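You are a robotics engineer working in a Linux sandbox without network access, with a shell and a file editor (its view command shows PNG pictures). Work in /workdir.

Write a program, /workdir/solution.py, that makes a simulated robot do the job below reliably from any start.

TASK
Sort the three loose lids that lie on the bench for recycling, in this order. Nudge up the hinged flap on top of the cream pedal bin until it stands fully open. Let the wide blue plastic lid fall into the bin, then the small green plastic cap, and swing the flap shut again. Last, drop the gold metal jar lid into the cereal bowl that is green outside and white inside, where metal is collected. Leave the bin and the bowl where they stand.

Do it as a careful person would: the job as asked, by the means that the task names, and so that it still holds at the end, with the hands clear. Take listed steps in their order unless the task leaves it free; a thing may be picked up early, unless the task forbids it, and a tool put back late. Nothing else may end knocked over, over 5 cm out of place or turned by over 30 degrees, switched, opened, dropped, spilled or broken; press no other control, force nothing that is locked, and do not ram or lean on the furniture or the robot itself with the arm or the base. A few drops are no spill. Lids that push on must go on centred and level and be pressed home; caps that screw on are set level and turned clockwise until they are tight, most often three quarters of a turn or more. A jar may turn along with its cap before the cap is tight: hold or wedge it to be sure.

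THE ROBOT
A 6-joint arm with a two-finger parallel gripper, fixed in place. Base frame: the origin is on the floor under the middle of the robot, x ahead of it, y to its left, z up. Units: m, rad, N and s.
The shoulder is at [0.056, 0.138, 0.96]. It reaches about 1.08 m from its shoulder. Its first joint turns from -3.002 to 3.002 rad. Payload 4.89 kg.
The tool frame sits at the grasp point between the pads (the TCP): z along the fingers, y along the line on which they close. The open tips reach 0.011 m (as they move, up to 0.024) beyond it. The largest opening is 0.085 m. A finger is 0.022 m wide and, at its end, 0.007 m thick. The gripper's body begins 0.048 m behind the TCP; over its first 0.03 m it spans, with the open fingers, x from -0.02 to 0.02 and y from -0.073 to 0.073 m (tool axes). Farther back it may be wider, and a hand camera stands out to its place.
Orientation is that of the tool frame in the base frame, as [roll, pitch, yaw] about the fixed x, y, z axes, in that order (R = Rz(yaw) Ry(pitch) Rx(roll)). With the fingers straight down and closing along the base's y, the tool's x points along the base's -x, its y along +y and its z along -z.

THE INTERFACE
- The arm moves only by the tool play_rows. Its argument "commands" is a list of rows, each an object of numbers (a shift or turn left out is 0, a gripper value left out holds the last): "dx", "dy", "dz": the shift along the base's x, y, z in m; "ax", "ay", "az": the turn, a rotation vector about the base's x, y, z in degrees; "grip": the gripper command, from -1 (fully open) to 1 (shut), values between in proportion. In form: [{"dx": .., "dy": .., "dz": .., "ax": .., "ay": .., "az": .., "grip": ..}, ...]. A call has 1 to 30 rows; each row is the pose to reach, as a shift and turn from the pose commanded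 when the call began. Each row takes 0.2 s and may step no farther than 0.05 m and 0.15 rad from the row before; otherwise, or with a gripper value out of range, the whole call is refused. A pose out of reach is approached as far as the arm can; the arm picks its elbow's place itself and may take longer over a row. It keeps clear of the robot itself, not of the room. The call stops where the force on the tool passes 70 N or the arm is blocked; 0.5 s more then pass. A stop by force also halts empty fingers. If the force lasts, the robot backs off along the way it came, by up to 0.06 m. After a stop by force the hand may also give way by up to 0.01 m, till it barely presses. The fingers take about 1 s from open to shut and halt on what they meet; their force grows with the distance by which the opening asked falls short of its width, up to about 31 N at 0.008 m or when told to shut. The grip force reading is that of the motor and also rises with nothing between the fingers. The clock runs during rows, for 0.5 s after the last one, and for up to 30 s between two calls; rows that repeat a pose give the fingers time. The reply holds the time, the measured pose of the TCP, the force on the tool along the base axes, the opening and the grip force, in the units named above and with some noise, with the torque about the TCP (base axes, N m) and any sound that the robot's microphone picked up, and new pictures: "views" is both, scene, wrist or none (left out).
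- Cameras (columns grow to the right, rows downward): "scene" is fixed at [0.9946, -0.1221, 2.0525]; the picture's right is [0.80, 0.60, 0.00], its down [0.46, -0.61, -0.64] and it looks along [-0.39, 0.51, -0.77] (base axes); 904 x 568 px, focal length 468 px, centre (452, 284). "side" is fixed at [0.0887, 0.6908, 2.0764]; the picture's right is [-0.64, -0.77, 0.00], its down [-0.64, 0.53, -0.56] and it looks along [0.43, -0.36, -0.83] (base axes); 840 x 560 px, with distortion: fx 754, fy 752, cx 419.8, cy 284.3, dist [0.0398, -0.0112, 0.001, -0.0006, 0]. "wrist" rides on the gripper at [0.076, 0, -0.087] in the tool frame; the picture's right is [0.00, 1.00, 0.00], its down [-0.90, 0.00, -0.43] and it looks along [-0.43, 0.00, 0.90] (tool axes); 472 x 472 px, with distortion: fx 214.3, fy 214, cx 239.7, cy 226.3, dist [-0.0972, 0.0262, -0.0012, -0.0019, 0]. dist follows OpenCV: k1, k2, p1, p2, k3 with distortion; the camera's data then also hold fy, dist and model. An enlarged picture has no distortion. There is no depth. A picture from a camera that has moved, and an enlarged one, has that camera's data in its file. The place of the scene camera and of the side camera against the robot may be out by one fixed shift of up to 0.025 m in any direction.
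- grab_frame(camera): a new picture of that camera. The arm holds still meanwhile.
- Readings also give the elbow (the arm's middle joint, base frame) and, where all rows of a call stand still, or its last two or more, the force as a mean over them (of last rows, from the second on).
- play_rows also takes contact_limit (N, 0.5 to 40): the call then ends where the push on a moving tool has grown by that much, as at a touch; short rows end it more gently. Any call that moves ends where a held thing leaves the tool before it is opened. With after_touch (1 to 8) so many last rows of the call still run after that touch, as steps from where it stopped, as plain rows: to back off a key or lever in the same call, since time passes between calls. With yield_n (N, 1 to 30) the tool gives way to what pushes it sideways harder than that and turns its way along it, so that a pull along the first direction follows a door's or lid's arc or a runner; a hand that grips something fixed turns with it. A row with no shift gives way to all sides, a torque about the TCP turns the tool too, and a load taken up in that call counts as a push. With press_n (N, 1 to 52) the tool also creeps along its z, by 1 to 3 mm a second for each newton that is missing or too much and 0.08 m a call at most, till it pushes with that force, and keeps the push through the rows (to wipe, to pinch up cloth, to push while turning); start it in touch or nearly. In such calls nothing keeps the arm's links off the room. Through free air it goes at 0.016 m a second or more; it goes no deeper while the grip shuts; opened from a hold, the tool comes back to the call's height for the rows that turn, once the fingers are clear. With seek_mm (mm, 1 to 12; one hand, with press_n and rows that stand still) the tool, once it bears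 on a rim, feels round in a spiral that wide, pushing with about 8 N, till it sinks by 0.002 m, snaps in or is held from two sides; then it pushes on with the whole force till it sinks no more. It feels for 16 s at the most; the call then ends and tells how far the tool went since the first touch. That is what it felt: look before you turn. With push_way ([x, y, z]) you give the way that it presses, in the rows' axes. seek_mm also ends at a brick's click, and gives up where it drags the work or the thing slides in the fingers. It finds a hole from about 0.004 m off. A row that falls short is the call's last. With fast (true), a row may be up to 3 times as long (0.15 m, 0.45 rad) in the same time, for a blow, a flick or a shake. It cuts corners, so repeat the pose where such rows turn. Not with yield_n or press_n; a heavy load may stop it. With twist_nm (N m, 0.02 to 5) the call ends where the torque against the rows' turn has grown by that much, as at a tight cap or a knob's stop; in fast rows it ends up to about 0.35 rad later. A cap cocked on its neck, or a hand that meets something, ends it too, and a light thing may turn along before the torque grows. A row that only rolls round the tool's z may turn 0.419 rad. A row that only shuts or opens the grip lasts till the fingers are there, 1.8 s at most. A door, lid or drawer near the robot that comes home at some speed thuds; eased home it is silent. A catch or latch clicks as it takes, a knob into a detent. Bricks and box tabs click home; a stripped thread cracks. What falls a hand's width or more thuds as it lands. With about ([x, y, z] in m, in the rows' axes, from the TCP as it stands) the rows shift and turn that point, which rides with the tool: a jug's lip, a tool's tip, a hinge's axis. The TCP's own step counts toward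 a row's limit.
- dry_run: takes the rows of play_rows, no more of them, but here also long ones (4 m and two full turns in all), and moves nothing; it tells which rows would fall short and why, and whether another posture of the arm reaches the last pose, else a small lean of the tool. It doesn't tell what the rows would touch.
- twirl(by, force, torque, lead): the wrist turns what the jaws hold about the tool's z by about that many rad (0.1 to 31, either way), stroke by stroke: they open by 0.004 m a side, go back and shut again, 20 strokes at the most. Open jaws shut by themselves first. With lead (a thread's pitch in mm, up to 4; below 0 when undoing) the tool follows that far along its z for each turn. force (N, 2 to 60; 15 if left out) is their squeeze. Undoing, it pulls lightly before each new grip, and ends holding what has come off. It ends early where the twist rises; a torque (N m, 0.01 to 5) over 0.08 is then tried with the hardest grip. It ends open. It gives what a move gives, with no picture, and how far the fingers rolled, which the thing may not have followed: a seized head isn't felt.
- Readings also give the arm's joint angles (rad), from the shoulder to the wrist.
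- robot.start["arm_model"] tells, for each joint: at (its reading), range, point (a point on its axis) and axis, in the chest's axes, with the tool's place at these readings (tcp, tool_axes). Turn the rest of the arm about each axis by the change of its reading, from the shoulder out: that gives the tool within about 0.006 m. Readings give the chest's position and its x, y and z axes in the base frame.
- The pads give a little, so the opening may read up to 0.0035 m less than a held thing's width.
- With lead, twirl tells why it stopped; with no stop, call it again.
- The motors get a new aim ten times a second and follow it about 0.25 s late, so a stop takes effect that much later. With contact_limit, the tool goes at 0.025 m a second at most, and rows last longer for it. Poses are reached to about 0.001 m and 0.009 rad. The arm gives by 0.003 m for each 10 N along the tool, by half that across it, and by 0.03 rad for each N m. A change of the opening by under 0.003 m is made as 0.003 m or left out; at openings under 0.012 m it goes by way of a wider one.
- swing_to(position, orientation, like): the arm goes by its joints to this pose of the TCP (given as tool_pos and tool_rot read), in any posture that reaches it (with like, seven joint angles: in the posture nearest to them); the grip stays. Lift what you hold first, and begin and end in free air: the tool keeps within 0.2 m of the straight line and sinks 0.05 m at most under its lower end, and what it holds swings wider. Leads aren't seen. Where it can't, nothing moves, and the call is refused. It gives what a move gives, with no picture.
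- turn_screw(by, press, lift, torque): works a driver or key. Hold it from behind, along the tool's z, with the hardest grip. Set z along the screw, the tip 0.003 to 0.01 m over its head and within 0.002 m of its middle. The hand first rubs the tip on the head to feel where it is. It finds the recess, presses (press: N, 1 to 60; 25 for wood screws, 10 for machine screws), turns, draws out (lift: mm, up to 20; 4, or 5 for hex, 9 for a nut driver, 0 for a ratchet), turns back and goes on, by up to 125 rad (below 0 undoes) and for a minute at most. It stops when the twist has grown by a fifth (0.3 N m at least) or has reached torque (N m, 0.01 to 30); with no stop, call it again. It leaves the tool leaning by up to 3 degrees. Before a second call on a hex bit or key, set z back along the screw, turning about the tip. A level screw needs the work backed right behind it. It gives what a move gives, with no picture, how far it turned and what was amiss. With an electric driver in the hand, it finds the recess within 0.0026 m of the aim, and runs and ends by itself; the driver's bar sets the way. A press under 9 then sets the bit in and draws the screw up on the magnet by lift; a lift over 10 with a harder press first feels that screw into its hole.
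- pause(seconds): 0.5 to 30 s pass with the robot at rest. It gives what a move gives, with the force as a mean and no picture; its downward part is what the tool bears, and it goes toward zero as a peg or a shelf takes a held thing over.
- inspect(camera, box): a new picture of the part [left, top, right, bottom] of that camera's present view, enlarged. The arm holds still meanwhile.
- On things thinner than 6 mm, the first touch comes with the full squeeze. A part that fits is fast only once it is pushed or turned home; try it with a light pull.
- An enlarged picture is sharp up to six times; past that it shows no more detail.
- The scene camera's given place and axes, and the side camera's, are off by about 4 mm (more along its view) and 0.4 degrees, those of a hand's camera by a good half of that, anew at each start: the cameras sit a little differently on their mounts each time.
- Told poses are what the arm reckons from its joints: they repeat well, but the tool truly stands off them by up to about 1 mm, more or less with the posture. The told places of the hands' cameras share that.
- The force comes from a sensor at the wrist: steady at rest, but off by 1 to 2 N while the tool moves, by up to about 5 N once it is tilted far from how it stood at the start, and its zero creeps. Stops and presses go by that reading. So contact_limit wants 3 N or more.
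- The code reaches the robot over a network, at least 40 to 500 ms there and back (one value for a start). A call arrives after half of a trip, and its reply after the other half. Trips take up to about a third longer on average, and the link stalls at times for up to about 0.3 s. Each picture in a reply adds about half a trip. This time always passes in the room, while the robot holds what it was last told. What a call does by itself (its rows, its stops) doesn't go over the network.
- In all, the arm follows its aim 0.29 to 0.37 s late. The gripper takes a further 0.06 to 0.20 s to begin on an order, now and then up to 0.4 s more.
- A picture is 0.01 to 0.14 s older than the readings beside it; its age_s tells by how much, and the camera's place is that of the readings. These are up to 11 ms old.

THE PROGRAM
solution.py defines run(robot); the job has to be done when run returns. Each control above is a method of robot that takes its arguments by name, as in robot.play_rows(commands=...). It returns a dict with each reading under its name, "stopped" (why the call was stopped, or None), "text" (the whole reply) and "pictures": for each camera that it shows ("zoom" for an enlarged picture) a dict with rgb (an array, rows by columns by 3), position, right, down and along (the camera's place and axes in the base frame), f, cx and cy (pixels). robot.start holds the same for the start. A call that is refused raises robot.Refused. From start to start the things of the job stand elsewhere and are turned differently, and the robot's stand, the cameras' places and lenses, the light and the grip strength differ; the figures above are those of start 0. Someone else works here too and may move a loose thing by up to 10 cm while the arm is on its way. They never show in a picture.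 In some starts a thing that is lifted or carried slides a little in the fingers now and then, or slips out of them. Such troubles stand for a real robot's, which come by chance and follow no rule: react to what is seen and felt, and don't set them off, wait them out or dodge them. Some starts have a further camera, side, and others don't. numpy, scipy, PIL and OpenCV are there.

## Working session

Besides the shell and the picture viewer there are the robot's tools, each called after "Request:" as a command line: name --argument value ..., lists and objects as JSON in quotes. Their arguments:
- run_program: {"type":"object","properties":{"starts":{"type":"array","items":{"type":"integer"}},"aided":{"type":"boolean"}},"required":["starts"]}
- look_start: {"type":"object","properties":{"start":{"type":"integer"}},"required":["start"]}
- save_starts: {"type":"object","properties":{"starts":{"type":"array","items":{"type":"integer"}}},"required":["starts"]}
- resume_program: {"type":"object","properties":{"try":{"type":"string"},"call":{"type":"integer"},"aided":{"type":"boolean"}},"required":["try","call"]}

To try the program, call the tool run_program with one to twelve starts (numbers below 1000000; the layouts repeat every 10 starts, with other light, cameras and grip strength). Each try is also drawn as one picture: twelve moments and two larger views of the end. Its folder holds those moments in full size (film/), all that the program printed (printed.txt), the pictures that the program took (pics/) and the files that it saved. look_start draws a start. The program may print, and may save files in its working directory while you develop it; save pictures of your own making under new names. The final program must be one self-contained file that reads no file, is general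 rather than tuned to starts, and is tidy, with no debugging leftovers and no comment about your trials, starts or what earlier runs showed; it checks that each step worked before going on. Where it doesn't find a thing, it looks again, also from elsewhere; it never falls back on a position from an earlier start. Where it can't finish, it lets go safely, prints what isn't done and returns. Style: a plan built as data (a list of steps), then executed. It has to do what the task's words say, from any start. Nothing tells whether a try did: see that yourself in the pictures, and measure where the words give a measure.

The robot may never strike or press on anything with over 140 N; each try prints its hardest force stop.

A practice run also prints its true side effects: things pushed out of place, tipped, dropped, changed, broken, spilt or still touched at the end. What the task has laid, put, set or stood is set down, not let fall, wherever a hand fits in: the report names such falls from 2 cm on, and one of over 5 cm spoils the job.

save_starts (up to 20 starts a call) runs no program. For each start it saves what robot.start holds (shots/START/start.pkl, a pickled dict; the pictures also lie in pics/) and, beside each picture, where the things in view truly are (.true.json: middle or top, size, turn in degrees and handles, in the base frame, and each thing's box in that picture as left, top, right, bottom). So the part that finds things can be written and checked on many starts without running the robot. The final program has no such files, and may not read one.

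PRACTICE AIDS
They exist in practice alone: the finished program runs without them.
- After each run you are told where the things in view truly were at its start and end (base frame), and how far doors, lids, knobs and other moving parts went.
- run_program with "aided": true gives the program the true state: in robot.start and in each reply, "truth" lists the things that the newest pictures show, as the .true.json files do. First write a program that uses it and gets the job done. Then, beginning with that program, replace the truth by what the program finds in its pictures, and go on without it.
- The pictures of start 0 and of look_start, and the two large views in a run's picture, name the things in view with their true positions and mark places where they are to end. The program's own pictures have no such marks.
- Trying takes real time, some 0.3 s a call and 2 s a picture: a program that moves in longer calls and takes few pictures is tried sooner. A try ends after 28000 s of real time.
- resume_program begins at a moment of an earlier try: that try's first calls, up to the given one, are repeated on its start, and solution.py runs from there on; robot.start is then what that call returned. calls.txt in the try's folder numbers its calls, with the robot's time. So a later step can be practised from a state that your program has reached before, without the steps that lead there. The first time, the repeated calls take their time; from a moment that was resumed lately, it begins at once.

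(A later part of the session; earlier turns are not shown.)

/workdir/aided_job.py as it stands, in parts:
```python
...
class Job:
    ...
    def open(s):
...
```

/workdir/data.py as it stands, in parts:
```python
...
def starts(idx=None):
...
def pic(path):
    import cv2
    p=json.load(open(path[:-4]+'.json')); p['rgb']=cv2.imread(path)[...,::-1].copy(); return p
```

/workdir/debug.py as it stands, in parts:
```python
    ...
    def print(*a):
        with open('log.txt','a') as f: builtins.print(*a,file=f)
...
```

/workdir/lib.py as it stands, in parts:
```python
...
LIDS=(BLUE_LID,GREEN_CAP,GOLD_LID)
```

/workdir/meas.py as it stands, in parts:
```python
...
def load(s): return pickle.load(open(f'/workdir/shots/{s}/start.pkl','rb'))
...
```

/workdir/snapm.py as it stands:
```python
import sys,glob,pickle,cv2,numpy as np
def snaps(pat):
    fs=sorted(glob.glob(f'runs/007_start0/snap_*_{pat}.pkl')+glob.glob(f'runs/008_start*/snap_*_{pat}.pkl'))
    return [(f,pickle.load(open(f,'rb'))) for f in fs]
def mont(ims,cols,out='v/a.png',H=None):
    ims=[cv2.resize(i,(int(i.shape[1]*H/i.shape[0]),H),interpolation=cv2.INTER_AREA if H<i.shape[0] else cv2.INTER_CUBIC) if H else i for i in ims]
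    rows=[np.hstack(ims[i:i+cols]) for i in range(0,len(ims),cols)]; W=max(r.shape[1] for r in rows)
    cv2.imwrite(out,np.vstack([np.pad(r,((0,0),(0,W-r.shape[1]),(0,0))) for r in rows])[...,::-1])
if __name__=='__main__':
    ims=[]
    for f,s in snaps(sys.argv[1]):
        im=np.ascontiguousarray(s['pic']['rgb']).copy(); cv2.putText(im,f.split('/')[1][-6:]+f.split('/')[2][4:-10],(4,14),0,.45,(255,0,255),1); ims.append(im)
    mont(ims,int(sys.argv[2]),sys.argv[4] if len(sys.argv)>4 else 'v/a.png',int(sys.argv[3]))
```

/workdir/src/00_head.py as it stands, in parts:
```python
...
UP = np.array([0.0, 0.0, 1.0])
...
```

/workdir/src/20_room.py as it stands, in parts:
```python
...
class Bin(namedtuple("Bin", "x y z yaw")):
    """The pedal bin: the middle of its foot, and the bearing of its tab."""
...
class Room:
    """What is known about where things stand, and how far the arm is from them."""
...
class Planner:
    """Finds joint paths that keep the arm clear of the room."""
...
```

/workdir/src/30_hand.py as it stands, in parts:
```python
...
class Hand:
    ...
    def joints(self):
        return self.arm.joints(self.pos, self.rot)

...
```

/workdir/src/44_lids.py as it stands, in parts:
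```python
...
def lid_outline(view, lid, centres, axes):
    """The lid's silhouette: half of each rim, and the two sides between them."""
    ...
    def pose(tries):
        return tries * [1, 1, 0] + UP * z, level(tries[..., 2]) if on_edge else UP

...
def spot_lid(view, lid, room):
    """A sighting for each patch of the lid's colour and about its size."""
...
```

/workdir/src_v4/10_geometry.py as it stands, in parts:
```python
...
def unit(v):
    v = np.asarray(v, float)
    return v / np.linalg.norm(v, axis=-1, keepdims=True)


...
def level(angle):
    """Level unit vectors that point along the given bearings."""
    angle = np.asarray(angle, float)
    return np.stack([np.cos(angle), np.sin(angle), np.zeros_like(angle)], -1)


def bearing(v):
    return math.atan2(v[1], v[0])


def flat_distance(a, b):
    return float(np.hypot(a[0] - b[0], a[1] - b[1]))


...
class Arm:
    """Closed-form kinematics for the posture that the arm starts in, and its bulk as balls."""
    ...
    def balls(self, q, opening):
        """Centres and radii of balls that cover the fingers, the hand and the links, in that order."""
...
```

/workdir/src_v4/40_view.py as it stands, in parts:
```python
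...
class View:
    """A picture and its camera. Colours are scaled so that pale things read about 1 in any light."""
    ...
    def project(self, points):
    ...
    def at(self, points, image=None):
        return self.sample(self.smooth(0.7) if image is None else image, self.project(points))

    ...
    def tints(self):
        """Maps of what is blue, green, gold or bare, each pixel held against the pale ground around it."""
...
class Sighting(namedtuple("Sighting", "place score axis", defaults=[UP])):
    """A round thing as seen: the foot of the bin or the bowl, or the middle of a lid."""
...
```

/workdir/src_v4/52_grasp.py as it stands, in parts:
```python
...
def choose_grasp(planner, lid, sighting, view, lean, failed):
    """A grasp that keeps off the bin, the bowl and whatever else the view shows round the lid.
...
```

```bash
cd /workdir && cat src/30_hand.py src/40_view.py src/44_lids.py
```

```text
# ---------------------------------------------------------------- moving the robot

class Hand:
    """The robot's controls, in terms of poses in the base frame."""

    def __init__(self, robot, planner):
        self.robot, self.planner, self.arm = robot, planner, planner.arm
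        self.load = 0.0  # the radius of what is held
        self.last_held_at = None
        self.asked_opening = FULL_OPENING
        self.note(robot.start)

    def note(self, reply):
        self.reply = reply
        self.pos = np.array(reply["tool_pos"], float)
        self.rot = Rotation.from_euler("xyz", reply["tool_rot"]).as_matrix()
        self.opening = float(np.clip(reply["width"], 0, FULL_OPENING))
        if self.load:
            self.last_held_at = self.pos
            if self.opening < self.asked_opening + 0.004 or "left the tool" in (reply["stopped"] or ""):
                self.load = 0.0

    @property
    def joints(self):
        return self.arm.joints(self.pos, self.rot)

    def row(self, pos, rot):
        values = [*(pos - self.pos), *Rotation.from_matrix(rot @ self.rot.T).as_rotvec(degrees=True)]
        return dict(zip(("dx", "dy", "dz", "ax", "ay", "az"), map(float, values)))

    def follow(self, poses, step=0.035, **guard):
        """Goes through the poses at up to step a row. Tells whether the last one was reached without a stop."""
        places = np.array([self.pos] + [pos for pos, _ in poses])
        turns = Rotation.from_matrix([self.rot] + [rot for _, rot in poses])
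        lengths = np.maximum(np.linalg.norm(np.diff(places, axis=0), axis=1) / step,
                             (turns[1:] * turns[:-1].inv()).magnitude() / min(0.13, 5 * step))
        marks = np.concatenate([[0], np.cumsum(lengths + 1e-6)])
        times = np.linspace(0, marks[-1], math.ceil(marks[-1]) + 1)[1:]
        rots = Slerp(marks, turns)(times).as_matrix()
        stops = np.column_stack([np.interp(times, marks, places[:, i]) for i in range(3)])
        for part in np.array_split(np.arange(len(times)), math.ceil(len(times) / 23)):
            self.note(self.robot.play_rows(commands=[self.row(stops[i], rots[i]) for i in part], **guard))
            if self.reply["stopped"] or np.linalg.norm(self.pos - stops[part[-1]]) > 0.012:
                return False
        return True

    def move(self, poses, step=0.035, **guard):
        load = self.load
        arrived = self.follow(poses, step, **guard)
        if load and not self.load:
            raise Trouble("it slipped out of the fingers")
        if not arrived:
            raise Trouble("the arm stopped short: %s" % (self.reply["stopped"] or "out of reach"))

    def travel(self, pose):
        """Goes to the pose by a planned way."""
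        path = self.planner.route((self.pos, self.rot), pose, self.opening, self.load)
        self.move(list(zip(*self.arm.pose(path[1:]))), 0.03 if self.load else 0.035)

    def attitudes(self, place):
        """Ways to hold the load at the place: turned along with the arm or otherwise, and at first not tipped."""
        outward = self.arm.outward(place)
        swing = math.degrees(bearing(outward) - bearing(self.arm.outward(self.pos)))
        for tip, yaw in itertools.product((0, 8, 16, 30, -15, 45, -30), (0, 20, -20, 45, -45, 90, -90, 135, -135, 180)):
            yield turn(np.cross(outward, UP), tip) @ turn(UP, swing + yaw) @ self.rot

    @contextmanager
    def venture(self, back, height=0.0):
        """Whatever happens within, the hand then draws back along its fingers and rises to at least the height."""
        try:
            yield
        finally:
            clear, rot = self.pos - self.rot[:, 2] * back, self.rot
            above = clear + UP * max(height - clear[2], 0)
            if not self.follow([(clear, rot), (above, rot)], 0.015):
                self.follow([(above, rot)], 0.015, contact_limit=10)

    def set_opening(self, opening):
        self.load, self.asked_opening = 0.0, float(np.clip(opening, 0, FULL_OPENING))
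        self.note(self.robot.play_rows(commands=[{"grip": 1 - 2 * self.asked_opening / FULL_OPENING}]))

    def rest(self, seconds=0.6):
        """Holds still, and returns the mean force on the tool meanwhile."""
        self.note(self.robot.pause(seconds=seconds))
        return np.array(self.reply.get("mean force", self.reply["force"]), float)

    def heard(self, sound):
        return any(line.startswith("heard") and sound in line for line in self.reply["text"].splitlines())


# ---------------------------------------------------------------- pictures

class View:
    """A picture and its camera. Colours are scaled so that pale things read about 1 in any light."""

    def __init__(self, picture, bench):
        self.bench = bench
        self.eye = np.array(picture["position"], float)
        self.axes = np.array([picture["right"], picture["down"], picture["along"]], float)
        self.focal = np.array([picture["f"], picture.get("fy", picture["f"])], float)
        self.middle = np.array([picture["cx"], picture["cy"]], float) - 0.5
        self.dist = np.array(picture.get("dist", np.zeros(5)), float)
        rgb = np.asarray(picture["rgb"], np.float32) + 8
        self.colours = rgb / float(np.percentile(rgb[..., 1], 75))
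        self.size = np.array(rgb.shape[1::-1])
        self.blurred = {}

    def project(self, points):
        local = (points - self.eye) @ self.axes.T
        depth = np.maximum(local[..., 2], 1e-4)
        x, y = local[..., 0] / depth, local[..., 1] / depth
        k1, k2, p1, p2, k3 = self.dist
        r2 = np.minimum(x * x + y * y, 3.0)
        scale = 1 + r2 * (k1 + r2 * (k2 + r2 * k3)) + 2 * (p1 * y + p2 * x)
        return np.stack([x * scale + p2 * r2, y * scale + p1 * r2], -1) * self.focal + self.middle

    def on_level(self, pixel, z):
        """Where the pixel's line of sight meets the level z; far off if it doesn't point down."""
        plane = np.reshape((pixel - self.middle) / self.focal, (1, 1, 2))
        ray = np.append(cv2.undistortPoints(plane, np.eye(3), self.dist), 1) @ self.axes
        return self.eye + ray * (z - self.eye[2]) / min(ray[2], -0.01)

    def shows(self, pixels):
        return np.all((pixels >= 0) & (pixels <= self.size - 1), -1)

    def smooth(self, blur):
        if blur not in self.blurred:
            self.blurred[blur] = cv2.GaussianBlur(self.colours, (0, 0), blur)
        return self.blurred[blur]

    def sample(self, image, pixels):
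        """The image's values at an array of pixels."""
        flat = np.clip(pixels, -1, self.size).reshape(-1, 2).astype(np.float32)
        rows = np.pad(flat, ((0, -len(flat) % 256), (0, 0))).reshape(-1, 256, 2)
        values = cv2.remap(image, rows, None, cv2.INTER_LINEAR, borderMode=cv2.BORDER_REPLICATE)
        return values.reshape(rows.size // 2, -1)[:len(flat)].reshape(pixels.shape[:-1] + image.shape[2:])

    def at(self, points, image=None):
        return self.sample(self.smooth(0.7) if image is None else image, self.project(points))

    def beside(self, curve, reach, sides=(1, -1), image=None):
        """The values reach pixels to the left (1) and right (-1) of a curve; the same on all sides out of view."""
        pixels = self.project(curve)
        left = unit(np.gradient(pixels, axis=-2) + 1e-9)[..., ::-1] * [reach, -reach]
        image, seen = self.smooth(0.7 * reach) if image is None else image, self.shows(pixels)[..., None]
        return [self.sample(image, (pixels + side * left) * seen) for side in sides]

    def edge(self, curve, reach):
        """How clearly the colour changes across a curve, from 0 to 1."""
        left, right = self.beside(curve, reach)
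        return evidence(np.linalg.norm(left - right, axis=-1), 0.25)

    @cached_property
    def tints(self):
        """Maps of what is blue, green, gold or bare, each pixel held against the pale ground around it."""
        cell = 0.025 * self.focal[0] / max(self.eye[2] - self.bench, 0.2)
        coarse = cv2.resize(np.log(self.colours), None, fx=1 / cell, fy=1 / cell, interpolation=cv2.INTER_AREA)
        dark = coarse[..., 1] < -0.6
        coarse[dark] = np.median(coarse[~dark], axis=0)
        ground = cv2.resize(median_filter(coarse, size=(9, 9, 1), mode="mirror"), tuple(self.size))
        red, green, blue = np.moveaxis(np.log(self.smooth(0.7)) - ground, -1, 0)
        yellowish = green - blue
        greenish = green - red + 0.25 * yellowish
        maps = {"blue": (blue - red > 0.4) & (yellowish < -0.15) & (blue - red + 2 * greenish > 0.6),
                "green": (greenish > 0.22) & (green - red > 0.12) & (yellowish > -0.05),
                "gold": (yellowish > 0.38) & (abs(greenish) < 0.2) & (green > -1.2),
                "bare": (abs(yellowish) < 0.38) & (abs(greenish) < 0.12) & (green > -0.6),
                "greenness": np.maximum(np.minimum.reduce([greenish, yellowish + 0.3, green - red + 0.1]), 0)}
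        pale = ground[..., 1] - ground[..., 2] < 0.9
        return {name: (values * pale).astype(np.float32) for name, values in maps.items()}


class Sighting(namedtuple("Sighting", "place score axis", defaults=[UP])):
    """A round thing as seen: the foot of the bin or the bowl, or the middle of a lid."""

    @property
    def on_edge(self):
        return self.axis[2] == 0

    def agrees(self, other):
        return flat_distance(self.place, other.place) < 0.015 and abs(self.axis @ other.axis) > 0.93


def evidence(contrast, half):
    """The mean of contrasts along the last axis, each counted from 0 to 1, so that no strong one rules."""
    contrast = np.maximum(contrast, 0)
    return np.mean(contrast / (contrast + half), -1)


def climb(score, guess, spread):
    """The best try near the guess and its score, from batches of random tries that close in on it."""
    random, best = np.random.default_rng(0), np.array(guess, float)
    middle, scatter = best, np.diag(np.square(spread))
    for _ in range(9):
        tries = np.vstack([best, random.multivariate_normal(middle, scatter, 120)])
        scores = score(tries)
        leaders = tries[np.argsort(-scores)[:14]]
        best, middle = leaders[0], leaders.mean(0)
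        scatter = 0.25 * scatter + 0.9 * np.cov(leaders.T)
    return best, float(scores.max())


def places_in_reach(step, levels):
    x, y, z = np.meshgrid(np.arange(-0.2, 1.2, step), np.arange(-1.1, 1.2, step), levels)
    return np.stack([x, y, z], -1)[abs(np.hypot(x, y) - 0.78) < 0.42]


def best_place(score, places, spread):
    """Scores all places roughly, closes in on the best few that lie apart and returns the winner."""
    scores = np.concatenate([score(part, 3.0) for part in np.array_split(places, 1 + len(places) // 4000)])
    fits = []
    while len(fits) < 5 and scores.max() >= 0:
        place = places[np.argmax(scores)]
        scores[np.linalg.norm(places - place, axis=-1) < 0.06] = -1
        rough, _ = climb(lambda tries: score(tries, 3.0), place, spread)
        fits.append(climb(lambda tries: score(tries, 1.2), rough, np.divide(spread, 4)))
    return Sighting(*max(fits, key=lambda fit: fit[1]))


def ring(centres, radius, height, bearings):
    return centres[..., None, :] + level(bearings) * radius + UP * height


def facing(view, centres):
    """The camera's bearing and level distance from each centre."""
    offset = view.eye - centres
    return np.arctan2(offset[..., 1:2], offset[..., :1]), np.hypot(offset[..., :1], offset[..., 1:2])


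# ---------------------------------------------------------------- seeing the bowl and the lids

def bowl_score(view, feet, reach):
    """How well a round rim, green on its outside and pale within, matches at each place."""
    toward, _ = facing(view, feet)
    near, greenness = toward + np.linspace(-1.3, 1.3, 13), view.tints["greenness"]
    inner, outer = view.beside(ring(feet, BOWL_RADIUS - 0.001, BOWL_HEIGHT, near), reach, image=greenness)
    wall = view.at(ring(feet, BOWL_RADIUS - 0.001, BOWL_HEIGHT - 0.012, near[..., 2:-2]), greenness)
    rim = view.edge(ring(feet, BOWL_RADIUS, BOWL_HEIGHT, toward + np.linspace(0, 2 * np.pi, 25)), reach)
    hollow = ring(feet, 0.05, BOWL_HEIGHT, toward + np.arange(6))
    pale = np.mean((view.at(hollow)[..., 0] > 0.4) & (view.at(hollow, greenness) < 0.12), -1)
    return (0.35 * evidence(outer - inner, 0.1) + 0.25 * evidence(wall, 0.1) + 0.4 * rim) * pale


def spot_bowl(view):
    places = places_in_reach(0.008, view.bench)
    return [best_place(lambda feet, reach: bowl_score(view, feet, reach), places, [0.01, 0.01, 0])]


def lid_outline(view, lid, centres, axes):
    """The lid's silhouette: half of each rim, and the two sides between them."""
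    sight = view.eye - centres
    axes = axes * np.where(dot(axes, sight) < 0, -1, 1)[..., None]
    across = unit(np.cross(axes, sight) + 1e-9)
    angles = np.radians([0, 0, *range(15, 180, 15), 180, 180, *range(195, 360, 15)])[:, None]
    ends = np.array([-0.5, 0.5] + [1] * 11 + [0.5, -0.5] + [-1] * 11)[:, None] * lid.height / 2
    rim = np.cos(angles) * across[..., None, :] + np.sin(angles) * np.cross(axes, across)[..., None, :]
    return centres[..., None, :] + rim * lid.diameter / 2 + ends * axes[..., None, :]


def lid_score(view, lid, centres, axes, reach):
    """How well a clear outline, with the lid's colour within and bare ground around, matches each pose."""
    outline = lid_outline(view, lid, centres, axes)
    middle, pixels = view.project(centres[..., None, :]), view.project(outline)

    def share(tint, *scales):
        return np.mean([view.sample(view.tints[tint], middle + (pixels - middle) * s).mean(-1) for s in scales], 0)

    filled = np.sqrt(share(lid.colour, 0.5, 0.85)) * (1 - share(lid.colour, 1.3))
    return view.edge(outline, reach) * filled * (0.5 + 0.5 * share("bare", 1.3, 1.5))


def fit_lid(view, lid, pixel, ground, on_edge):
    z = ground + (lid.diameter if on_edge else lid.height) / 2

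    def pose(tries):
        return tries * [1, 1, 0] + UP * z, level(tries[..., 2]) if on_edge else UP

    guess = view.on_level(pixel, z)
    reach = max(1.2, 0.002 * view.focal[0] / np.linalg.norm(guess - view.eye))
    best, score = climb(lambda tries: lid_score(view, lid, *pose(tries), reach),
                        guess * [1, 1, 0], [0.1 * lid.diameter, 0.1 * lid.diameter, 1.0])
    centre, axis = pose(best)
    return Sighting(centre, score - 0.04 * on_edge, axis)


def spot_lid(view, lid, room):
    """A sighting for each patch of the lid's colour and about its size."""
    mask = cv2.morphologyEx(view.tints[lid.colour].astype(np.uint8), cv2.MORPH_CLOSE, np.ones((3, 3), np.uint8))
    sightings = []
    for patch in cv2.findContours(mask, cv2.RETR_EXTERNAL, cv2.CHAIN_APPROX_SIMPLE)[0]:
        pixel = (patch.min((0, 1)) + patch.max((0, 1))) / 2
        place = view.on_level(pixel, room.bench + lid.height / 2)
        expected = cv2.contourArea(view.project(lid_outline(view, lid, place, UP)).astype(np.float32))
        fits_in_size = 0.15 * expected < cv2.contourArea(cv2.convexHull(patch)) < 1.5 * expected
        if fits_in_size and 0.35 < math.hypot(*place[:2]) < 1.25:
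            fits = [fit_lid(view, lid, pixel, room.ground(place), on_edge) for on_edge in (False, True)]
            sightings.append(max(fits, key=lambda fit: fit.score))
    return sightings


def lies_in_bin(view, lid, bin_):
    """Whether a patch of the bin's dim floor stands out in the lid's colour; an upturned lid may not."""
    bearings = np.radians(np.arange(0, 360, 5))
    floor = np.vstack([ring(bin_.foot, radius, BIN_FLOOR, bearings) for radius in np.arange(0, 0.085, 0.006)])
    colours = np.log(view.at(floor, view.smooth(3.0)))
    tint = {"blue": [-0.4, 0, 0.4], "green": [-0.6, 1, -0.4]}[lid.colour]
    return np.max((colours - np.median(colours, 0)) @ tint) > 0.1
```

```bash
cd /workdir && cat src/54_scout.py build.sh; ls src; cat src/*debug* src/*slip* 2>/dev/null | head -120
```

```text
# ---------------------------------------------------------------- looking for things

class Scout:
    """Finds things: a glimpse in any view gives a lead, and a close look with the hand camera settles it."""

    CLEAR_SIGHT = unit([-0.2, 0.0, 1.0])  # in tool axes: well inside the hand camera's view, and past the fingers

    def __init__(self, hand):
        self.hand, self.robot, self.planner = hand, hand.robot, hand.planner
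        self.arm, self.room = hand.arm, hand.planner.room
        self.last_seen = {}
        self.look_alikes = defaultdict(list)  # places of what resembled a lid while the lid lay elsewhere

    def view(self, camera="wrist"):
        return View(self.robot.grab_frame(camera=camera)["pictures"][camera], self.room.bench)

    def view_from(self, poses):
        """The hand camera's view from the first of the poses that the arm can take, if any."""
        pose = self.planner.first_usable(poses, self.hand.opening, self.hand.load)
        if pose is None:
            return None
        self.hand.travel(pose)
        return self.view()

    def look_at(self, target, distance, slants=(0, 12, 24, 36, 48)):
        """A view of the target that the bin doesn't block, slanted from straight down by the first slant possible."""
        outward = self.arm.outward(target)

        def poses():
            for slant, aside in itertools.product(slants, (0, 45, -45, 90, -90)):
                sight = leaning(turn(UP, aside) @ outward, slant)[:, 2]
                if self.room.to_bin(target - np.outer(np.linspace(0.3, 1, 12), sight * distance)).min() > 0.01:
                    for roll, lean in itertools.product((0, 50, -50, 100, -100), (0, 15, 30)):
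                        rot = leaning(outward, lean, roll)
                        if sight @ rot @ self.CLEAR_SIGHT > 0.95:
                            yield target - sight * distance - rot @ HAND_CAMERA, rot

        return self.view_from(poses())

    def look_at_bin(self, foot):
        room = self.room
        if room.bin is None or flat_distance(foot, room.bin) > 0.015:
            room.bin, room.bench = Bin(*foot, room.bin.yaw if room.bin else 0.0), foot[2]
        stands = ((30, 0.17, 0.53), (30, 0.14, 0.52), (30, 0.21, 0.53), (40, 0.17, 0.53), (40, 0.25, 0.53))
        return self.view_from((foot - level(bearing(foot)) * short + UP * height, leaning(self.arm.outward(foot), lean))
                              for lean, short, height in stands)

    def sweep(self):
        """Views from as high as the hand is, with the whole arm turned to either side."""
        home = self.hand.joints
        return (self.view_from([self.arm.pose(home + [pan, 0, 0, 0, 0, 0])]) for pan in (-0.4, 0.4, -0.8, 0.8))

    def survey(self, place):
        """Views from high over the place and its surroundings."""
        outward = level(bearing(place))
        for out, left in ((0, 0), (0.22, 0), (0.1, -0.25), (0.1, 0.25), (0.3, -0.25), (0.3, 0.25), (0.1, -0.5)):
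            spot = place + outward * out + np.cross(UP, outward) * left
            yield self.look_at(np.array([*spot[:2], self.room.bench]), 0.46)

    def search(self, name, known, further_views, spot, look, likely, sure):
        """Looks closely at the known place, then at what any camera shows now, then at what the further views show.

        Returns the first sighting that is sure, or else the best that is more than likely, and its view.
        """
        def best_first(*views):
            sightings = (s for view in views if view for s in spot(view) if s.score >= likely)
            return sorted(sightings, key=lambda s: -s.score)

        def batches():
            yield [] if known is None else [known]
            yield [s.place for s in best_first(*map(self.view, self.robot.start["pictures"]))]
            for view in further_views():
                yield [s.place for s in best_first(view)]

        tried, best, best_score = [], None, (2 * likely + sure) / 3
        for leads in batches():
            while leads:
                place = leads.pop(0)
                if all(flat_distance(place, old) > 0.035 for old in tried):
                    tried.append(place)
                    view = look(place)
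                    sightings = best_first(view)
                    for sighting in sightings:
                        if sighting.score > best_score and flat_distance(sighting.place, place) <= 0.035:
                            best, best_score = (sighting, view), sighting.score
                    if best_score >= sure:
                        return best
                    leads = [s.place for s in sightings] + leads
        if best is None:
            raise Missing("the %s is nowhere to be seen" % name)
        return best

    def find_bin(self):
        """Places the bin, and tells from its mouth whether the flap is up."""
        room, known = self.room, self.room.bin
        sighting, view = self.search("bin", known and known.foot, self.sweep, spot_bin, self.look_at_bin, 0.4, 0.42)
        shut = mouth_darkness(view, sighting.place) < 0.5
        if known and np.linalg.norm(sighting.place - known.foot) < 0.015:
            room.bin = Bin(*(sighting.place + 2 * known.foot) / 3, known.yaw)
        else:
            room.bin = spot_front(view, sighting.place, shut)
        room.bench, room.flap = room.bin.z, 0.0 if shut else FLAP_OPEN

    def find_bowl(self):
        room = self.room
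        sighting, _ = self.search("bowl", room.bowl, lambda: self.survey(room.bin.foot), spot_bowl,
                                  lambda foot: self.look_at(foot + UP * 0.05, 0.3, (36, 45, 24, 54)), 0.3, 0.33)
        room.bowl = sighting.place

    def sees_in_bin(self, lid):
        view = self.look_at(self.room.bin.foot + UP * BIN_HEIGHT, 0.17, (0, 12))
        return view is not None and lies_in_bin(view, lid, self.room.bin)

    def sightings(self, lid, view):
        """What may be the lid in the view; where a look-alike stands, only what surely is."""
        return [s for s in spot_lid(view, lid, self.room) if s.score >= lid.sure_score
                or all(flat_distance(s.place, other) > 0.05 for other in self.look_alikes[lid])]

    def find_lid(self, lid):
        """A sighting of the lid from above, and its view."""
        near, seen = self.last_seen.get(lid), []
        middle = (self.room.bin.foot + self.room.bowl) / 2 if near is None else near

        def spot(view):
            sightings = self.sightings(lid, view)
            seen.extend(s.place for s in sightings)
            return sightings

        sighting, view = self.search(lid.name, near, lambda: self.survey(middle), spot,
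                                     lambda place: self.look_at(place, 0.35), 0.2, lid.sure_score)
        self.last_seen[lid] = sighting.place
        if sighting.score >= lid.sure_score:
            self.look_alikes[lid] += [place for place in seen if flat_distance(place, sighting.place) > 0.08]
        return sighting, view


#!/bin/bash
cd /workdir; cat src/*.py > solution.py; [ -n "$1" ] && cat debug.py >> solution.py; [ "$1" = s ] && cat stress.py >> solution.py; python3 -c "import solution" && wc -l solution.py
00_head.py
10_geometry.py
20_room.py
30_hand.py
40_view.py
42_bin.py
44_lids.py
50_moves.py
52_grasp.py
54_scout.py
60_job.py
```

```bash
cd /workdir && cp -r src src_v5 && cp solution.py solution_v5.py && cat debug.py; for f in stress.py stress3.py stress4.py stress5.py stress6.py; do echo "## $f"; cat $f; done; cat ed.py; cat lib.py | head -60
```

```text
# ---- dev only
def _dbg():
    import builtins
    def print(*a):
        with open('log.txt','a') as f: builtins.print(*a,file=f)
    def both(*a):
        print(*a); builtins.print(*a)
    globals()['print']=both; globals()['LOG']=print
    T=lambda j:'%6.1f'%j.reply['time_s']
    r3=lambda v:np.round(np.asarray(v,float),3).tolist()
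    g=globals()
    def wrap(name,fmt):
        f=g[name]
        def w(*a,**k):
            out=f(*a,**k); print('     ',name,fmt(out,*a)); return out
        g[name]=w
    ss=lambda o,*a:' '.join('%s %.2f%s'%(r3(s.place),s.score,'E%d'%np.degrees(bearing(s.axis)) if s.on_edge else '') for s in sorted(o,key=lambda s:-s.score)[:3] if s.score>.15)+' eye%s'%np.round(a[0].eye,2).tolist()
    wrap('spot_bin',ss); wrap('spot_bowl',ss); wrap('spot_lid',ss)
    wrap('spot_front',lambda o,*a:'%.1f'%np.degrees(o.yaw))
    wrap('spot_shut_tab',lambda o,*a:'%s %.2f'%(r3(o[0]),o[1])); wrap('spot_open_tab',lambda o,*a:'%.1f %.2f'%o)
    wrap('choose_fork',lambda o,*a:r3(o[1:])); wrap('choose_grasp',lambda o,*a:'%s w%.3f cl%.0f tilt%d'%(r3(o.place),o.width,np.degrees(o.closing),o.tilt))
    f0=Job.feel_for_stop
    def ffs(s,*a):
        o=f0(s,*a); print('      stop',o); return o
    Job.feel_for_stop=ffs
    n0=Hand.note
    def note(s,r):
        n0(s,r)
        ex=[l for l in r['text'].split('\n') if l.startswith('heard')]
        if r['stopped'] or ex: print(T(s),r['tool_pos'],'F',r['force'],'w',r['width'],(r['stopped'] or '')[:60],ex)
    Hand.note=note
    s0=Hand.set_opening
    def so(s,o):
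        s0(s,o)
        if abs(s.opening-o)>.003: print(T(s),'grip',r3(s.pos),s.opening)
    Hand.set_opening=so
    m0=g['mouth_darkness']
    def md(v,f):
        o=m0(v,f)
        if np.ndim(o)==0: print('      mouth %.2f'%o)
        return o
    g['mouth_darkness']=md
_dbg()
## stress.py


_run=run
TRIES=16
def run(robot):
    import builtins
    rng=np.random.default_rng(int(abs(robot.start['tool_pos'][1])*1e4)+int(robot.start['pictures']['scene']['rgb'][::7,::7].sum())%9973)
    S=dict(job=None,k=None,lid=None,n={},truth={},res=[],pending=None)
    i0=Job.__init__
    def init(s,r): i0(s,r); S['job']=s
    Job.__init__=init
    c0=Job.close_on
    def close_on(s,lid,*a):
        c0(s,lid,*a); S['lid']=lid; n=S['n'][lid]=S['n'].get(lid,0)+1
        if S['pending']: S['res'][-1]+=' ok'; S['pending']=None
        S['k']=int(rng.integers(8,32 if lid is GOLD_LID else 52)) if n<=SLIPS else None
    Job.close_on=close_on
    class R:
        start=robot.start; Refused=robot.Refused
        def pause(s,**k): return robot.pause(**k)
        def grab_frame(s,camera):
            rep=robot.grab_frame(camera=camera)
            for t in rep['truth']:
                if t['name']=='lid' and S['pending'] and abs(S['pending'].diameter-max(t['size']))<.002 and '->' not in S['res'][-1]:
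                    S['res'][-1]+=' -> %s t%s'%(np.round(t['centre'],2).tolist(),t.get('tilt')); LOG('  TRUE',S['res'][-1])
            return rep
        def play_rows(s,commands,**k):
            h=S['job'].hand
            if h.load and S['k'] is not None and 'dx' in commands[0]:
                if S['k']>=len(commands): S['k']-=len(commands)
                else:
                    n=S['k']; S['k']=None; commands=[dict(c) for c in commands[:n+3]]
                    commands[n]['grip']=1-2*min(h.opening+.02,.085)/.085
                    rep=robot.play_rows(commands=commands,**k); rep['stopped']='the held thing left the tool'
                    S['pending']=S['lid']; S['res'].append('%s from %s'%(S['lid'].colour,np.round(h.pos+[commands[n][a] for a in('dx','dy','dz')],2).tolist())); LOG('SLIP',S['res'][-1])
                    return rep
            return robot.play_rows(commands=commands,**k)
    def quiet(*a):
        LOG(*a)
        if not a[0].startswith('Trying'): builtins.print(*a)
        if 'taken to be inside' in a[0]: S['res'][-1]+=' inside'; S['pending']=None
        if 'nowhere' in a[0]:
            S['miss']=S.get('miss',0)+1
            if S['miss']>1: raise KeyboardInterrupt
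    globals()['print']=quiet
    try: _run(R())
    except KeyboardInterrupt: pass
    for r in S['res']: LOG('RESULT',r)
    builtins.print(sum(' ok' in r for r in S['res']),'ok;',[r for r in S['res'] if ' ok' not in r])
SLIPS=2
## stress3.py


_run=run
def run(robot):
    rng=np.random.default_rng(int(abs(robot.start['tool_pos'][1])*1e4)+int(robot.start['pictures']['scene']['rgb'][::7,::7].sum())%9973)
    done=set(); p0=Job.pick
    def off(): return level(rng.uniform(0,6.28))*rng.uniform(.03,.1)
    def pick(s,lid,lean,sighting,view):
        first=lid not in done; done.add(lid)
        if first:
            d=off(); LOG('STALE',lid.name,d.round(3)); sighting=sighting._replace(place=sighting.place+d); s.scout.last_seen[lid]=sighting.place
        p0(s,lid,lean,sighting,view)
        if lid is GOLD_LID and 'bowl' not in done:
            done.add('bowl'); d=off(); LOG('STALE bowl',d.round(3)); s.room.bowl=s.room.bowl+d
    Job.pick=pick
    _run(robot)
## stress4.py


_run=run
def run(robot):
    class R:
        start=robot.start; Refused=robot.Refused
        def pause(s,**k): return robot.pause(**k)
        def grab_frame(s,camera): return robot.grab_frame(camera=camera)
        def play_rows(s,commands,**k):
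            if S['on'] and 'dx' in commands[0] and not k:
                base=np.zeros(3); rot=Rotation.identity()
                for i in range(0,len(commands),4):
                    part=[]
                    for c in commands[i:i+4]:
                        p=np.array([c['dx'],c['dy'],c['dz']]); r=Rotation.from_rotvec([c['ax'],c['ay'],c['az']],degrees=True)
                        part.append(dict(zip(('dx','dy','dz','ax','ay','az'),map(float,[*(p-base),*(r*rot.inv()).as_rotvec(degrees=True)]))))
                    base,rot=p,r
                    rep=robot.play_rows(commands=part,views='scene' if i%8==0 else 'none'); note(rep)
                return rep
            rep=robot.play_rows(commands=commands,**k)
            if S['on']: note(rep)
            return rep
    def note(rep):
        t={x['name']:x for x in rep.get('truth',[])}; b=t.get('pedal bin',{}); f=t.get('pedal bin lid',{})
        LOG('F',rep['time_s'],rep['force'],b.get('centre'),b.get('yaw',b.get('turn')),{k:v for k,v in f.items() if k in('angle','value','q','at')})
    S=dict(on=False); f0=Job.fork_on_tab
    @contextmanager
    def fork(s,raising):
        with f0(s,raising) as f:
            S['on']=True; LOG('FORK'); yield f
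        S['on']=False
    Job.fork_on_tab=fork
    PLAN[:]=[PLAN[0],PLAN[1],PLAN[2],PLAN[5]]
    _run(R())
## stress5.py


import pickle
_N=[0]
def peek(job):
    room=job.room; job.hand.set_opening(FULL_OPENING)
    for k,(dist,slants) in enumerate(((0.17,(0,12)),(0.2,(12,24)))):
        v=job.scout.look_at(room.bin.foot+UP*BIN_HEIGHT,dist,slants)
        if v is None: LOG('nopose',k); continue
        pickle.dump((tuple(room.bin),_P[0]),open('peek%d_%d.pkl'%(_N[0],k),'wb'))
    _N[0]+=1
_P=[None]; _v0=View.__init__
def _vi(s,p,b): _P[0]=dict(p); _v0(s,p,b)
View.__init__=_vi
P_=Step('peek',peek)
PLAN[:]=[*PLAN[:3],P_,PLAN[3],P_,PLAN[4],P_]
## stress6.py


_run=run
_l=lies_in_bin
def lies_in_bin(view,lid,bin_):
    bearings = np.radians(np.arange(0, 360, 5))
    floor = np.vstack([ring(bin_.foot, radius, BIN_FLOOR, bearings) for radius in np.arange(0, 0.085, 0.006)])
    c = np.log(view.at(floor, view.smooth(3.0))); c=c-np.median(c,0)
    print('INBIN',lid.colour,'blue %.2f green %.2f'%((c@[-.4,0,.4]).max(),(c@[-.6,1,-.4]).max()),TR[0])
    return _l(view,lid,bin_)
TR=[None]
def run(robot):
    S=dict(job=None,done=set(),lid=None)
    i0=Job.__init__
    def init(s,r): i0(s,r); S['job']=s
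    Job.__init__=init
    c0=Job.close_on
    def close_on(s,lid,*a): c0(s,lid,*a); S['lid']=lid
    Job.close_on=close_on
    class R:
        start=robot.start; Refused=robot.Refused
        def pause(s,**k): return robot.pause(**k)
        def grab_frame(s,camera):
            rep=robot.grab_frame(camera=camera); b=S['job'].room.bin
            if b: TR[0]=[(round(max(t['size']),3),round(flat_distance(t['centre'],b),3),round(t['centre'][2],3),t.get('tilt')) for t in rep['truth'] if t['name']=='lid' and flat_distance(t['centre'],b)<.12]
            return rep
        def play_rows(s,commands,**k):
            h=S['job'].hand
            if h.load and S['lid'] not in S['done'] and 'dx' in commands[0]:
                for n,c in enumerate(commands):
                    if flat_distance(h.pos+[c['dx'],c['dy'],c['dz']],S['job'].room.bin)<.075:
                        S['done'].add(S['lid']); commands=[dict(c) for c in commands[:n+3]]
                        commands[n]['grip']=1-2*min(h.opening+.02,.085)/.085
                        rep=robot.play_rows(commands=commands,**k); rep['stopped']='the held thing left the tool'
                        return rep
            return robot.play_rows(commands=commands,**k)
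    PLAN[:]=PLAN[:5]
    _run(R())
def sub(f,a,b):
    f='/workdir/src/'+f; s=open(f).read(); assert s.count(a)==1,(f,a,s.count(a)); open(f,'w').write(s.replace(a,b))
def between(f,a,z,b):
    f='/workdir/src/'+f; s=open(f).read(); i=s.index(a); j=s.index(z,i) if z else len(s); open(f,'w').write(s[:i]+b+s[j:])
import glob
for _f in sorted(glob.glob('/workdir/src/[0-6]*.py')): exec(compile(open(_f).read(),_f,'exec'))
LIDS=(BLUE_LID,GREEN_CAP,GOLD_LID)
```

```bash
cd /workdir && cat data.py | head -40; ls shots | head -50; python - <<'E'
import json,glob
for s in (7,):
    seen={}
    for f in glob.glob(f'shots/{s}/pics/*.true.json'):
        j=json.load(open(f))
        for t in (j if isinstance(j,list) else j.get('things',j)):
            seen[(t['name'],tuple(t.get('centre',t.get('top',[]))))]=t
    for t in seen.values(): print({k:v for k,v in t.items() if k!='box'})
E
```

```text
import glob,pickle,json,numpy as np
def starts(idx=None):
    for d in sorted(glob.glob('shots/*/'),key=lambda s:int(s.split('/')[1])):
        n=int(d.split('/')[1])
        if idx is not None and n not in idx: continue
        st=pickle.load(open(d+'start.pkl','rb'))
        tr={}
        for cam in st['pictures']:
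            for t in json.load(open(d+f'pics/000_{cam}.true.json'))['things']:
                tr[key(t)]=t
        for cam,p in st['pictures'].items():
            seen={key(t):t for t in json.load(open(d+f'pics/000_{cam}.true.json'))['things']}
            yield f's{n}_{cam}',p,tr,seen,st
def key(t):
    if t['name']=='lid':
        d=max(t['size']); return min((('blue',.066),('green',.037),('gold',.061)),key=lambda a:abs(a[1]-d))[0]
    return {'pedal bin lid':'flap','pedal bin':'bin','cereal bowl':'bowl'}.get(t['name'],t['name'])
def snaps(pat='*'):
    for f in sorted(glob.glob(f'runs/007_start0/snap_*_{pat}.pkl')+glob.glob(f'runs/008_start*/snap_*_{pat}.pkl')):
        s=pickle.load(open(f,'rb')); tr={key(t):t for t in s['truth']}
        yield 'r'+f.split('/')[1][-1]+f.split('/')[2][4:-4],s['pic'],tr,tr,s
def pic(path):
    import cv2
    p=json.load(open(path[:-4]+'.json')); p['rgb']=cv2.imread(path)[...,::-1].copy(); return p
0
1
10
100
101
102
103
104
105
106
107
108
109
11
110
111
112
113
114
115
116
117
118
119
12
13
14
15
16
17
18
19
2
3
4
5
6
7
8
9
{'name': 'pedal bin lid', 'centre': [0.48, 0.482, 1.263], 'handles': [[0.384, 0.578, 1.251]], 'moves': 'turns', 'axis': [0.71, 0.71, 0.0], 'pivot': [0.569, 0.392, 1.249], 'now': -0.0, 'shut_open': [0.0, 94.0]}
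{'name': 'lid', 'centre': [0.834, 0.127, 0.913], 'size': [0.066, 0.065, 0.026], 'yaw': -45.0, 'tilt': 0, 'foot_top_z': [0.9, 0.926]}
{'name': 'pedal bin', 'centre': [0.481, 0.481, 1.072], 'size': [0.25, 0.25, 0.345], 'yaw': -135.0, 'tilt': 0, 'foot_top_z': [0.9, 1.245]}
{'name': 'lid', 'centre': [0.665, 0.24, 0.909], 'size': [0.037, 0.037, 0.018], 'yaw': -45.0, 'tilt': 0, 'foot_top_z': [0.9, 0.918]}
{'name': 'lid', 'centre': [0.764, 0.198, 0.907], 'size': [0.061, 0.061, 0.014], 'yaw': -45.0, 'tilt': 0, 'foot_top_z': [0.9, 0.914]}
{'name': 'cereal bowl', 'centre': [0.905, 0.362, 0.934], 'size': [0.15, 0.148, 0.068], 'yaw': -122.0, 'tilt': 0, 'foot_top_z': [0.9, 0.968]}
```

```bash
cd /workdir && cat > firstviews.py <<'E'
exec(open('lib.py').read())
import data,pickle,re
out=[]
TR={}
for name,p,tr,seen,st in data.starts(range(10)): TR[int(name[1:].split('_')[0])]=(tr,st)
for d in sorted(glob.glob('runs/028_start*')+glob.glob('runs/02[0-7]_start20?')):
    n=int(d.split('start')[1]); tr,st=TR[n%10]
    room=Room(); room.bench=tr['bin']['foot_top_z'][0]
    h=np.array(tr['flap']['handles'][0])-tr['bin']['centre']
    room.bin=Bin(*tr['bin']['centre'][:2],room.bench,bearing(h)); room.bowl=np.array([*tr['bowl']['centre'][:2],room.bench])
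    for f in sorted(glob.glob(d+'/pics/*_wrist.png')):
        p=data.pic(f); v=View(p,room.bench)
        for lid in LIDS:
            c=np.array(tr[lid.colour]['centre'])
            if abs(np.linalg.norm(c-v.eye)-.35)<.015:
                ss=[s for s in spot_lid(v,lid,room) if s.score>lid.sure_score and flat_distance(s.place,c)<.03]
                if ss and (unit(c-v.eye)@v.axes[2])>.85: out.append((f,lid.colour,tuple(ss[0]),room.bench,tuple(room.bin),room.bowl,n))
pickle.dump(out,open('firstviews.pkl','wb')); print(len(out))
E
python firstviews.py
```

```text
79
```

```bash
cd /workdir && cat > tcl.py <<'E'
exec(open('lib.py').read())
import data,pickle
from snapm import mont
TR={}
for name,p,tr,seen,st in data.starts(range(10)): TR[int(name[1:].split('_')[0])]=(tr,st)
ims=[]
done=set()
for f,col,s,bench,b,bowl,n in pickle.load(open('firstviews.pkl','rb')):
    if (n%10,col) in done: continue
    done.add((n%10,col))
    lid={l.colour:l for l in LIDS}[col]; s=Sighting(*s)
    room=Room(); room.bench=bench; room.bin=Bin(*b); room.bowl=bowl; room.flap=0 if col=='gold' else 94
    arm=Arm(TR[n%10][1]); pl=Planner(arm,room); v=View(data.pic(f),bench)
    g=choose_grasp(pl,lid,s,v,25 if col=='gold' else 54,[])
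    clutter=1-v.tints['bare']
    outline=s.place+1.15*(lid_outline(v,lid,s.place,s.axis)-s.place)
    cv2.fillConvexPoly(clutter,cv2.convexHull(v.project(outline).round().astype(np.int32)),0)
    q=arm.joints(*g.pose()); c,r=arm.balls(q,g.opening); c,r=c[:16],r[:16]
    gi=c[:,None]+(r[:,None,None]+.004)*level(np.arange(8)*np.pi/4)
    low=c[:,2]-r-bench
    t=v.at(gi,clutter)
    cyl=np.array([s.place*[1,1,0]+UP*(bench+h)+level(a)*rr for h in (0.0,.03,.06) for rr in (.05,.07,.09) for a in np.radians(np.arange(0,360,10))])
    print(n,col,'tilt',g.tilt,'crowd %.2f'%(t.mean(-1)@(low<.09)),'cyl %.3f'%v.at(cyl,clutter).mean(),'slant %.0f'%np.degrees(np.arccos(unit(v.eye-s.place)[2])))
    im=np.ascontiguousarray(data.pic(f)['rgb']); im[clutter>.5]=im[clutter>.5]*.5+[110,0,0]
    for k in range(16):
        if low[k]<.09:
            for px,tt in zip(v.project(gi[k]),t[k]): cv2.circle(im,tuple(px.round().astype(int).tolist()),2,(255,255,0) if tt>.5 else (0,0,255),-1)
    cv2.putText(im,f'{n} {col}',(4,20),0,.7,(255,0,255),2); ims.append(im)
mont(ims,6,H=330)
E
python tcl.py
```

```text
200 blue tilt 54 crowd 1.26 cyl 0.065 slant 0
200 green tilt 54 crowd 0.62 cyl 0.033 slant 1
200 gold tilt -18 crowd 0.00 cyl 0.000 slant 0
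201 blue tilt 36 crowd 1.13 cyl 0.062 slant 3
201 green tilt 36 crowd 1.12 cyl 0.038 slant 4
201 gold tilt -18 crowd 0.00 cyl 0.000 slant 4
202 blue tilt 54 crowd 1.27 cyl 0.057 slant 2
202 green tilt 54 crowd 0.50 cyl 0.036 slant 4
202 gold tilt -18 crowd 0.00 cyl 0.000 slant 3
203 blue tilt 54 crowd 1.62 cyl 0.044 slant 3
203 green tilt 54 crowd 0.48 cyl 0.030 slant 2
203 gold tilt -18 crowd 0.12 cyl 0.000 slant 2
204 blue tilt 54 crowd 1.38 cyl 0.057 slant 1
204 green tilt 54 crowd 0.77 cyl 0.034 slant 2
204 gold tilt -18 crowd 0.00 cyl 0.000 slant 1
205 blue tilt 54 crowd 1.14 cyl 0.059 slant 0
205 green tilt 54 crowd 0.50 cyl 0.032 slant 0
205 gold tilt -18 crowd 0.00 cyl 0.000 slant 3
206 blue tilt 54 crowd 1.34 cyl 0.045 slant 1
206 green tilt 54 crowd 1.00 cyl 0.031 slant 2
206 gold tilt -18 crowd 0.00 cyl 0.000 slant 2
207 blue tilt 54 crowd 1.18 cyl 0.059 slant 3
207 green tilt 54 crowd 0.88 cyl 0.039 slant 4
207 gold tilt -18 crowd 0.00 cyl 0.000 slant 4
208 blue tilt 54 crowd 1.44 cyl 0.052 slant 3
208 green tilt 54 crowd 0.29 cyl 0.030 slant 2
208 gold tilt -18 crowd 0.00 cyl 0.000 slant 3
209 blue tilt 54 crowd 1.21 cyl 0.058 slant 1
209 green tilt 54 crowd 0.69 cyl 0.032 slant 1
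209 gold tilt -18 crowd 0.00 cyl 0.000 slant 1
```

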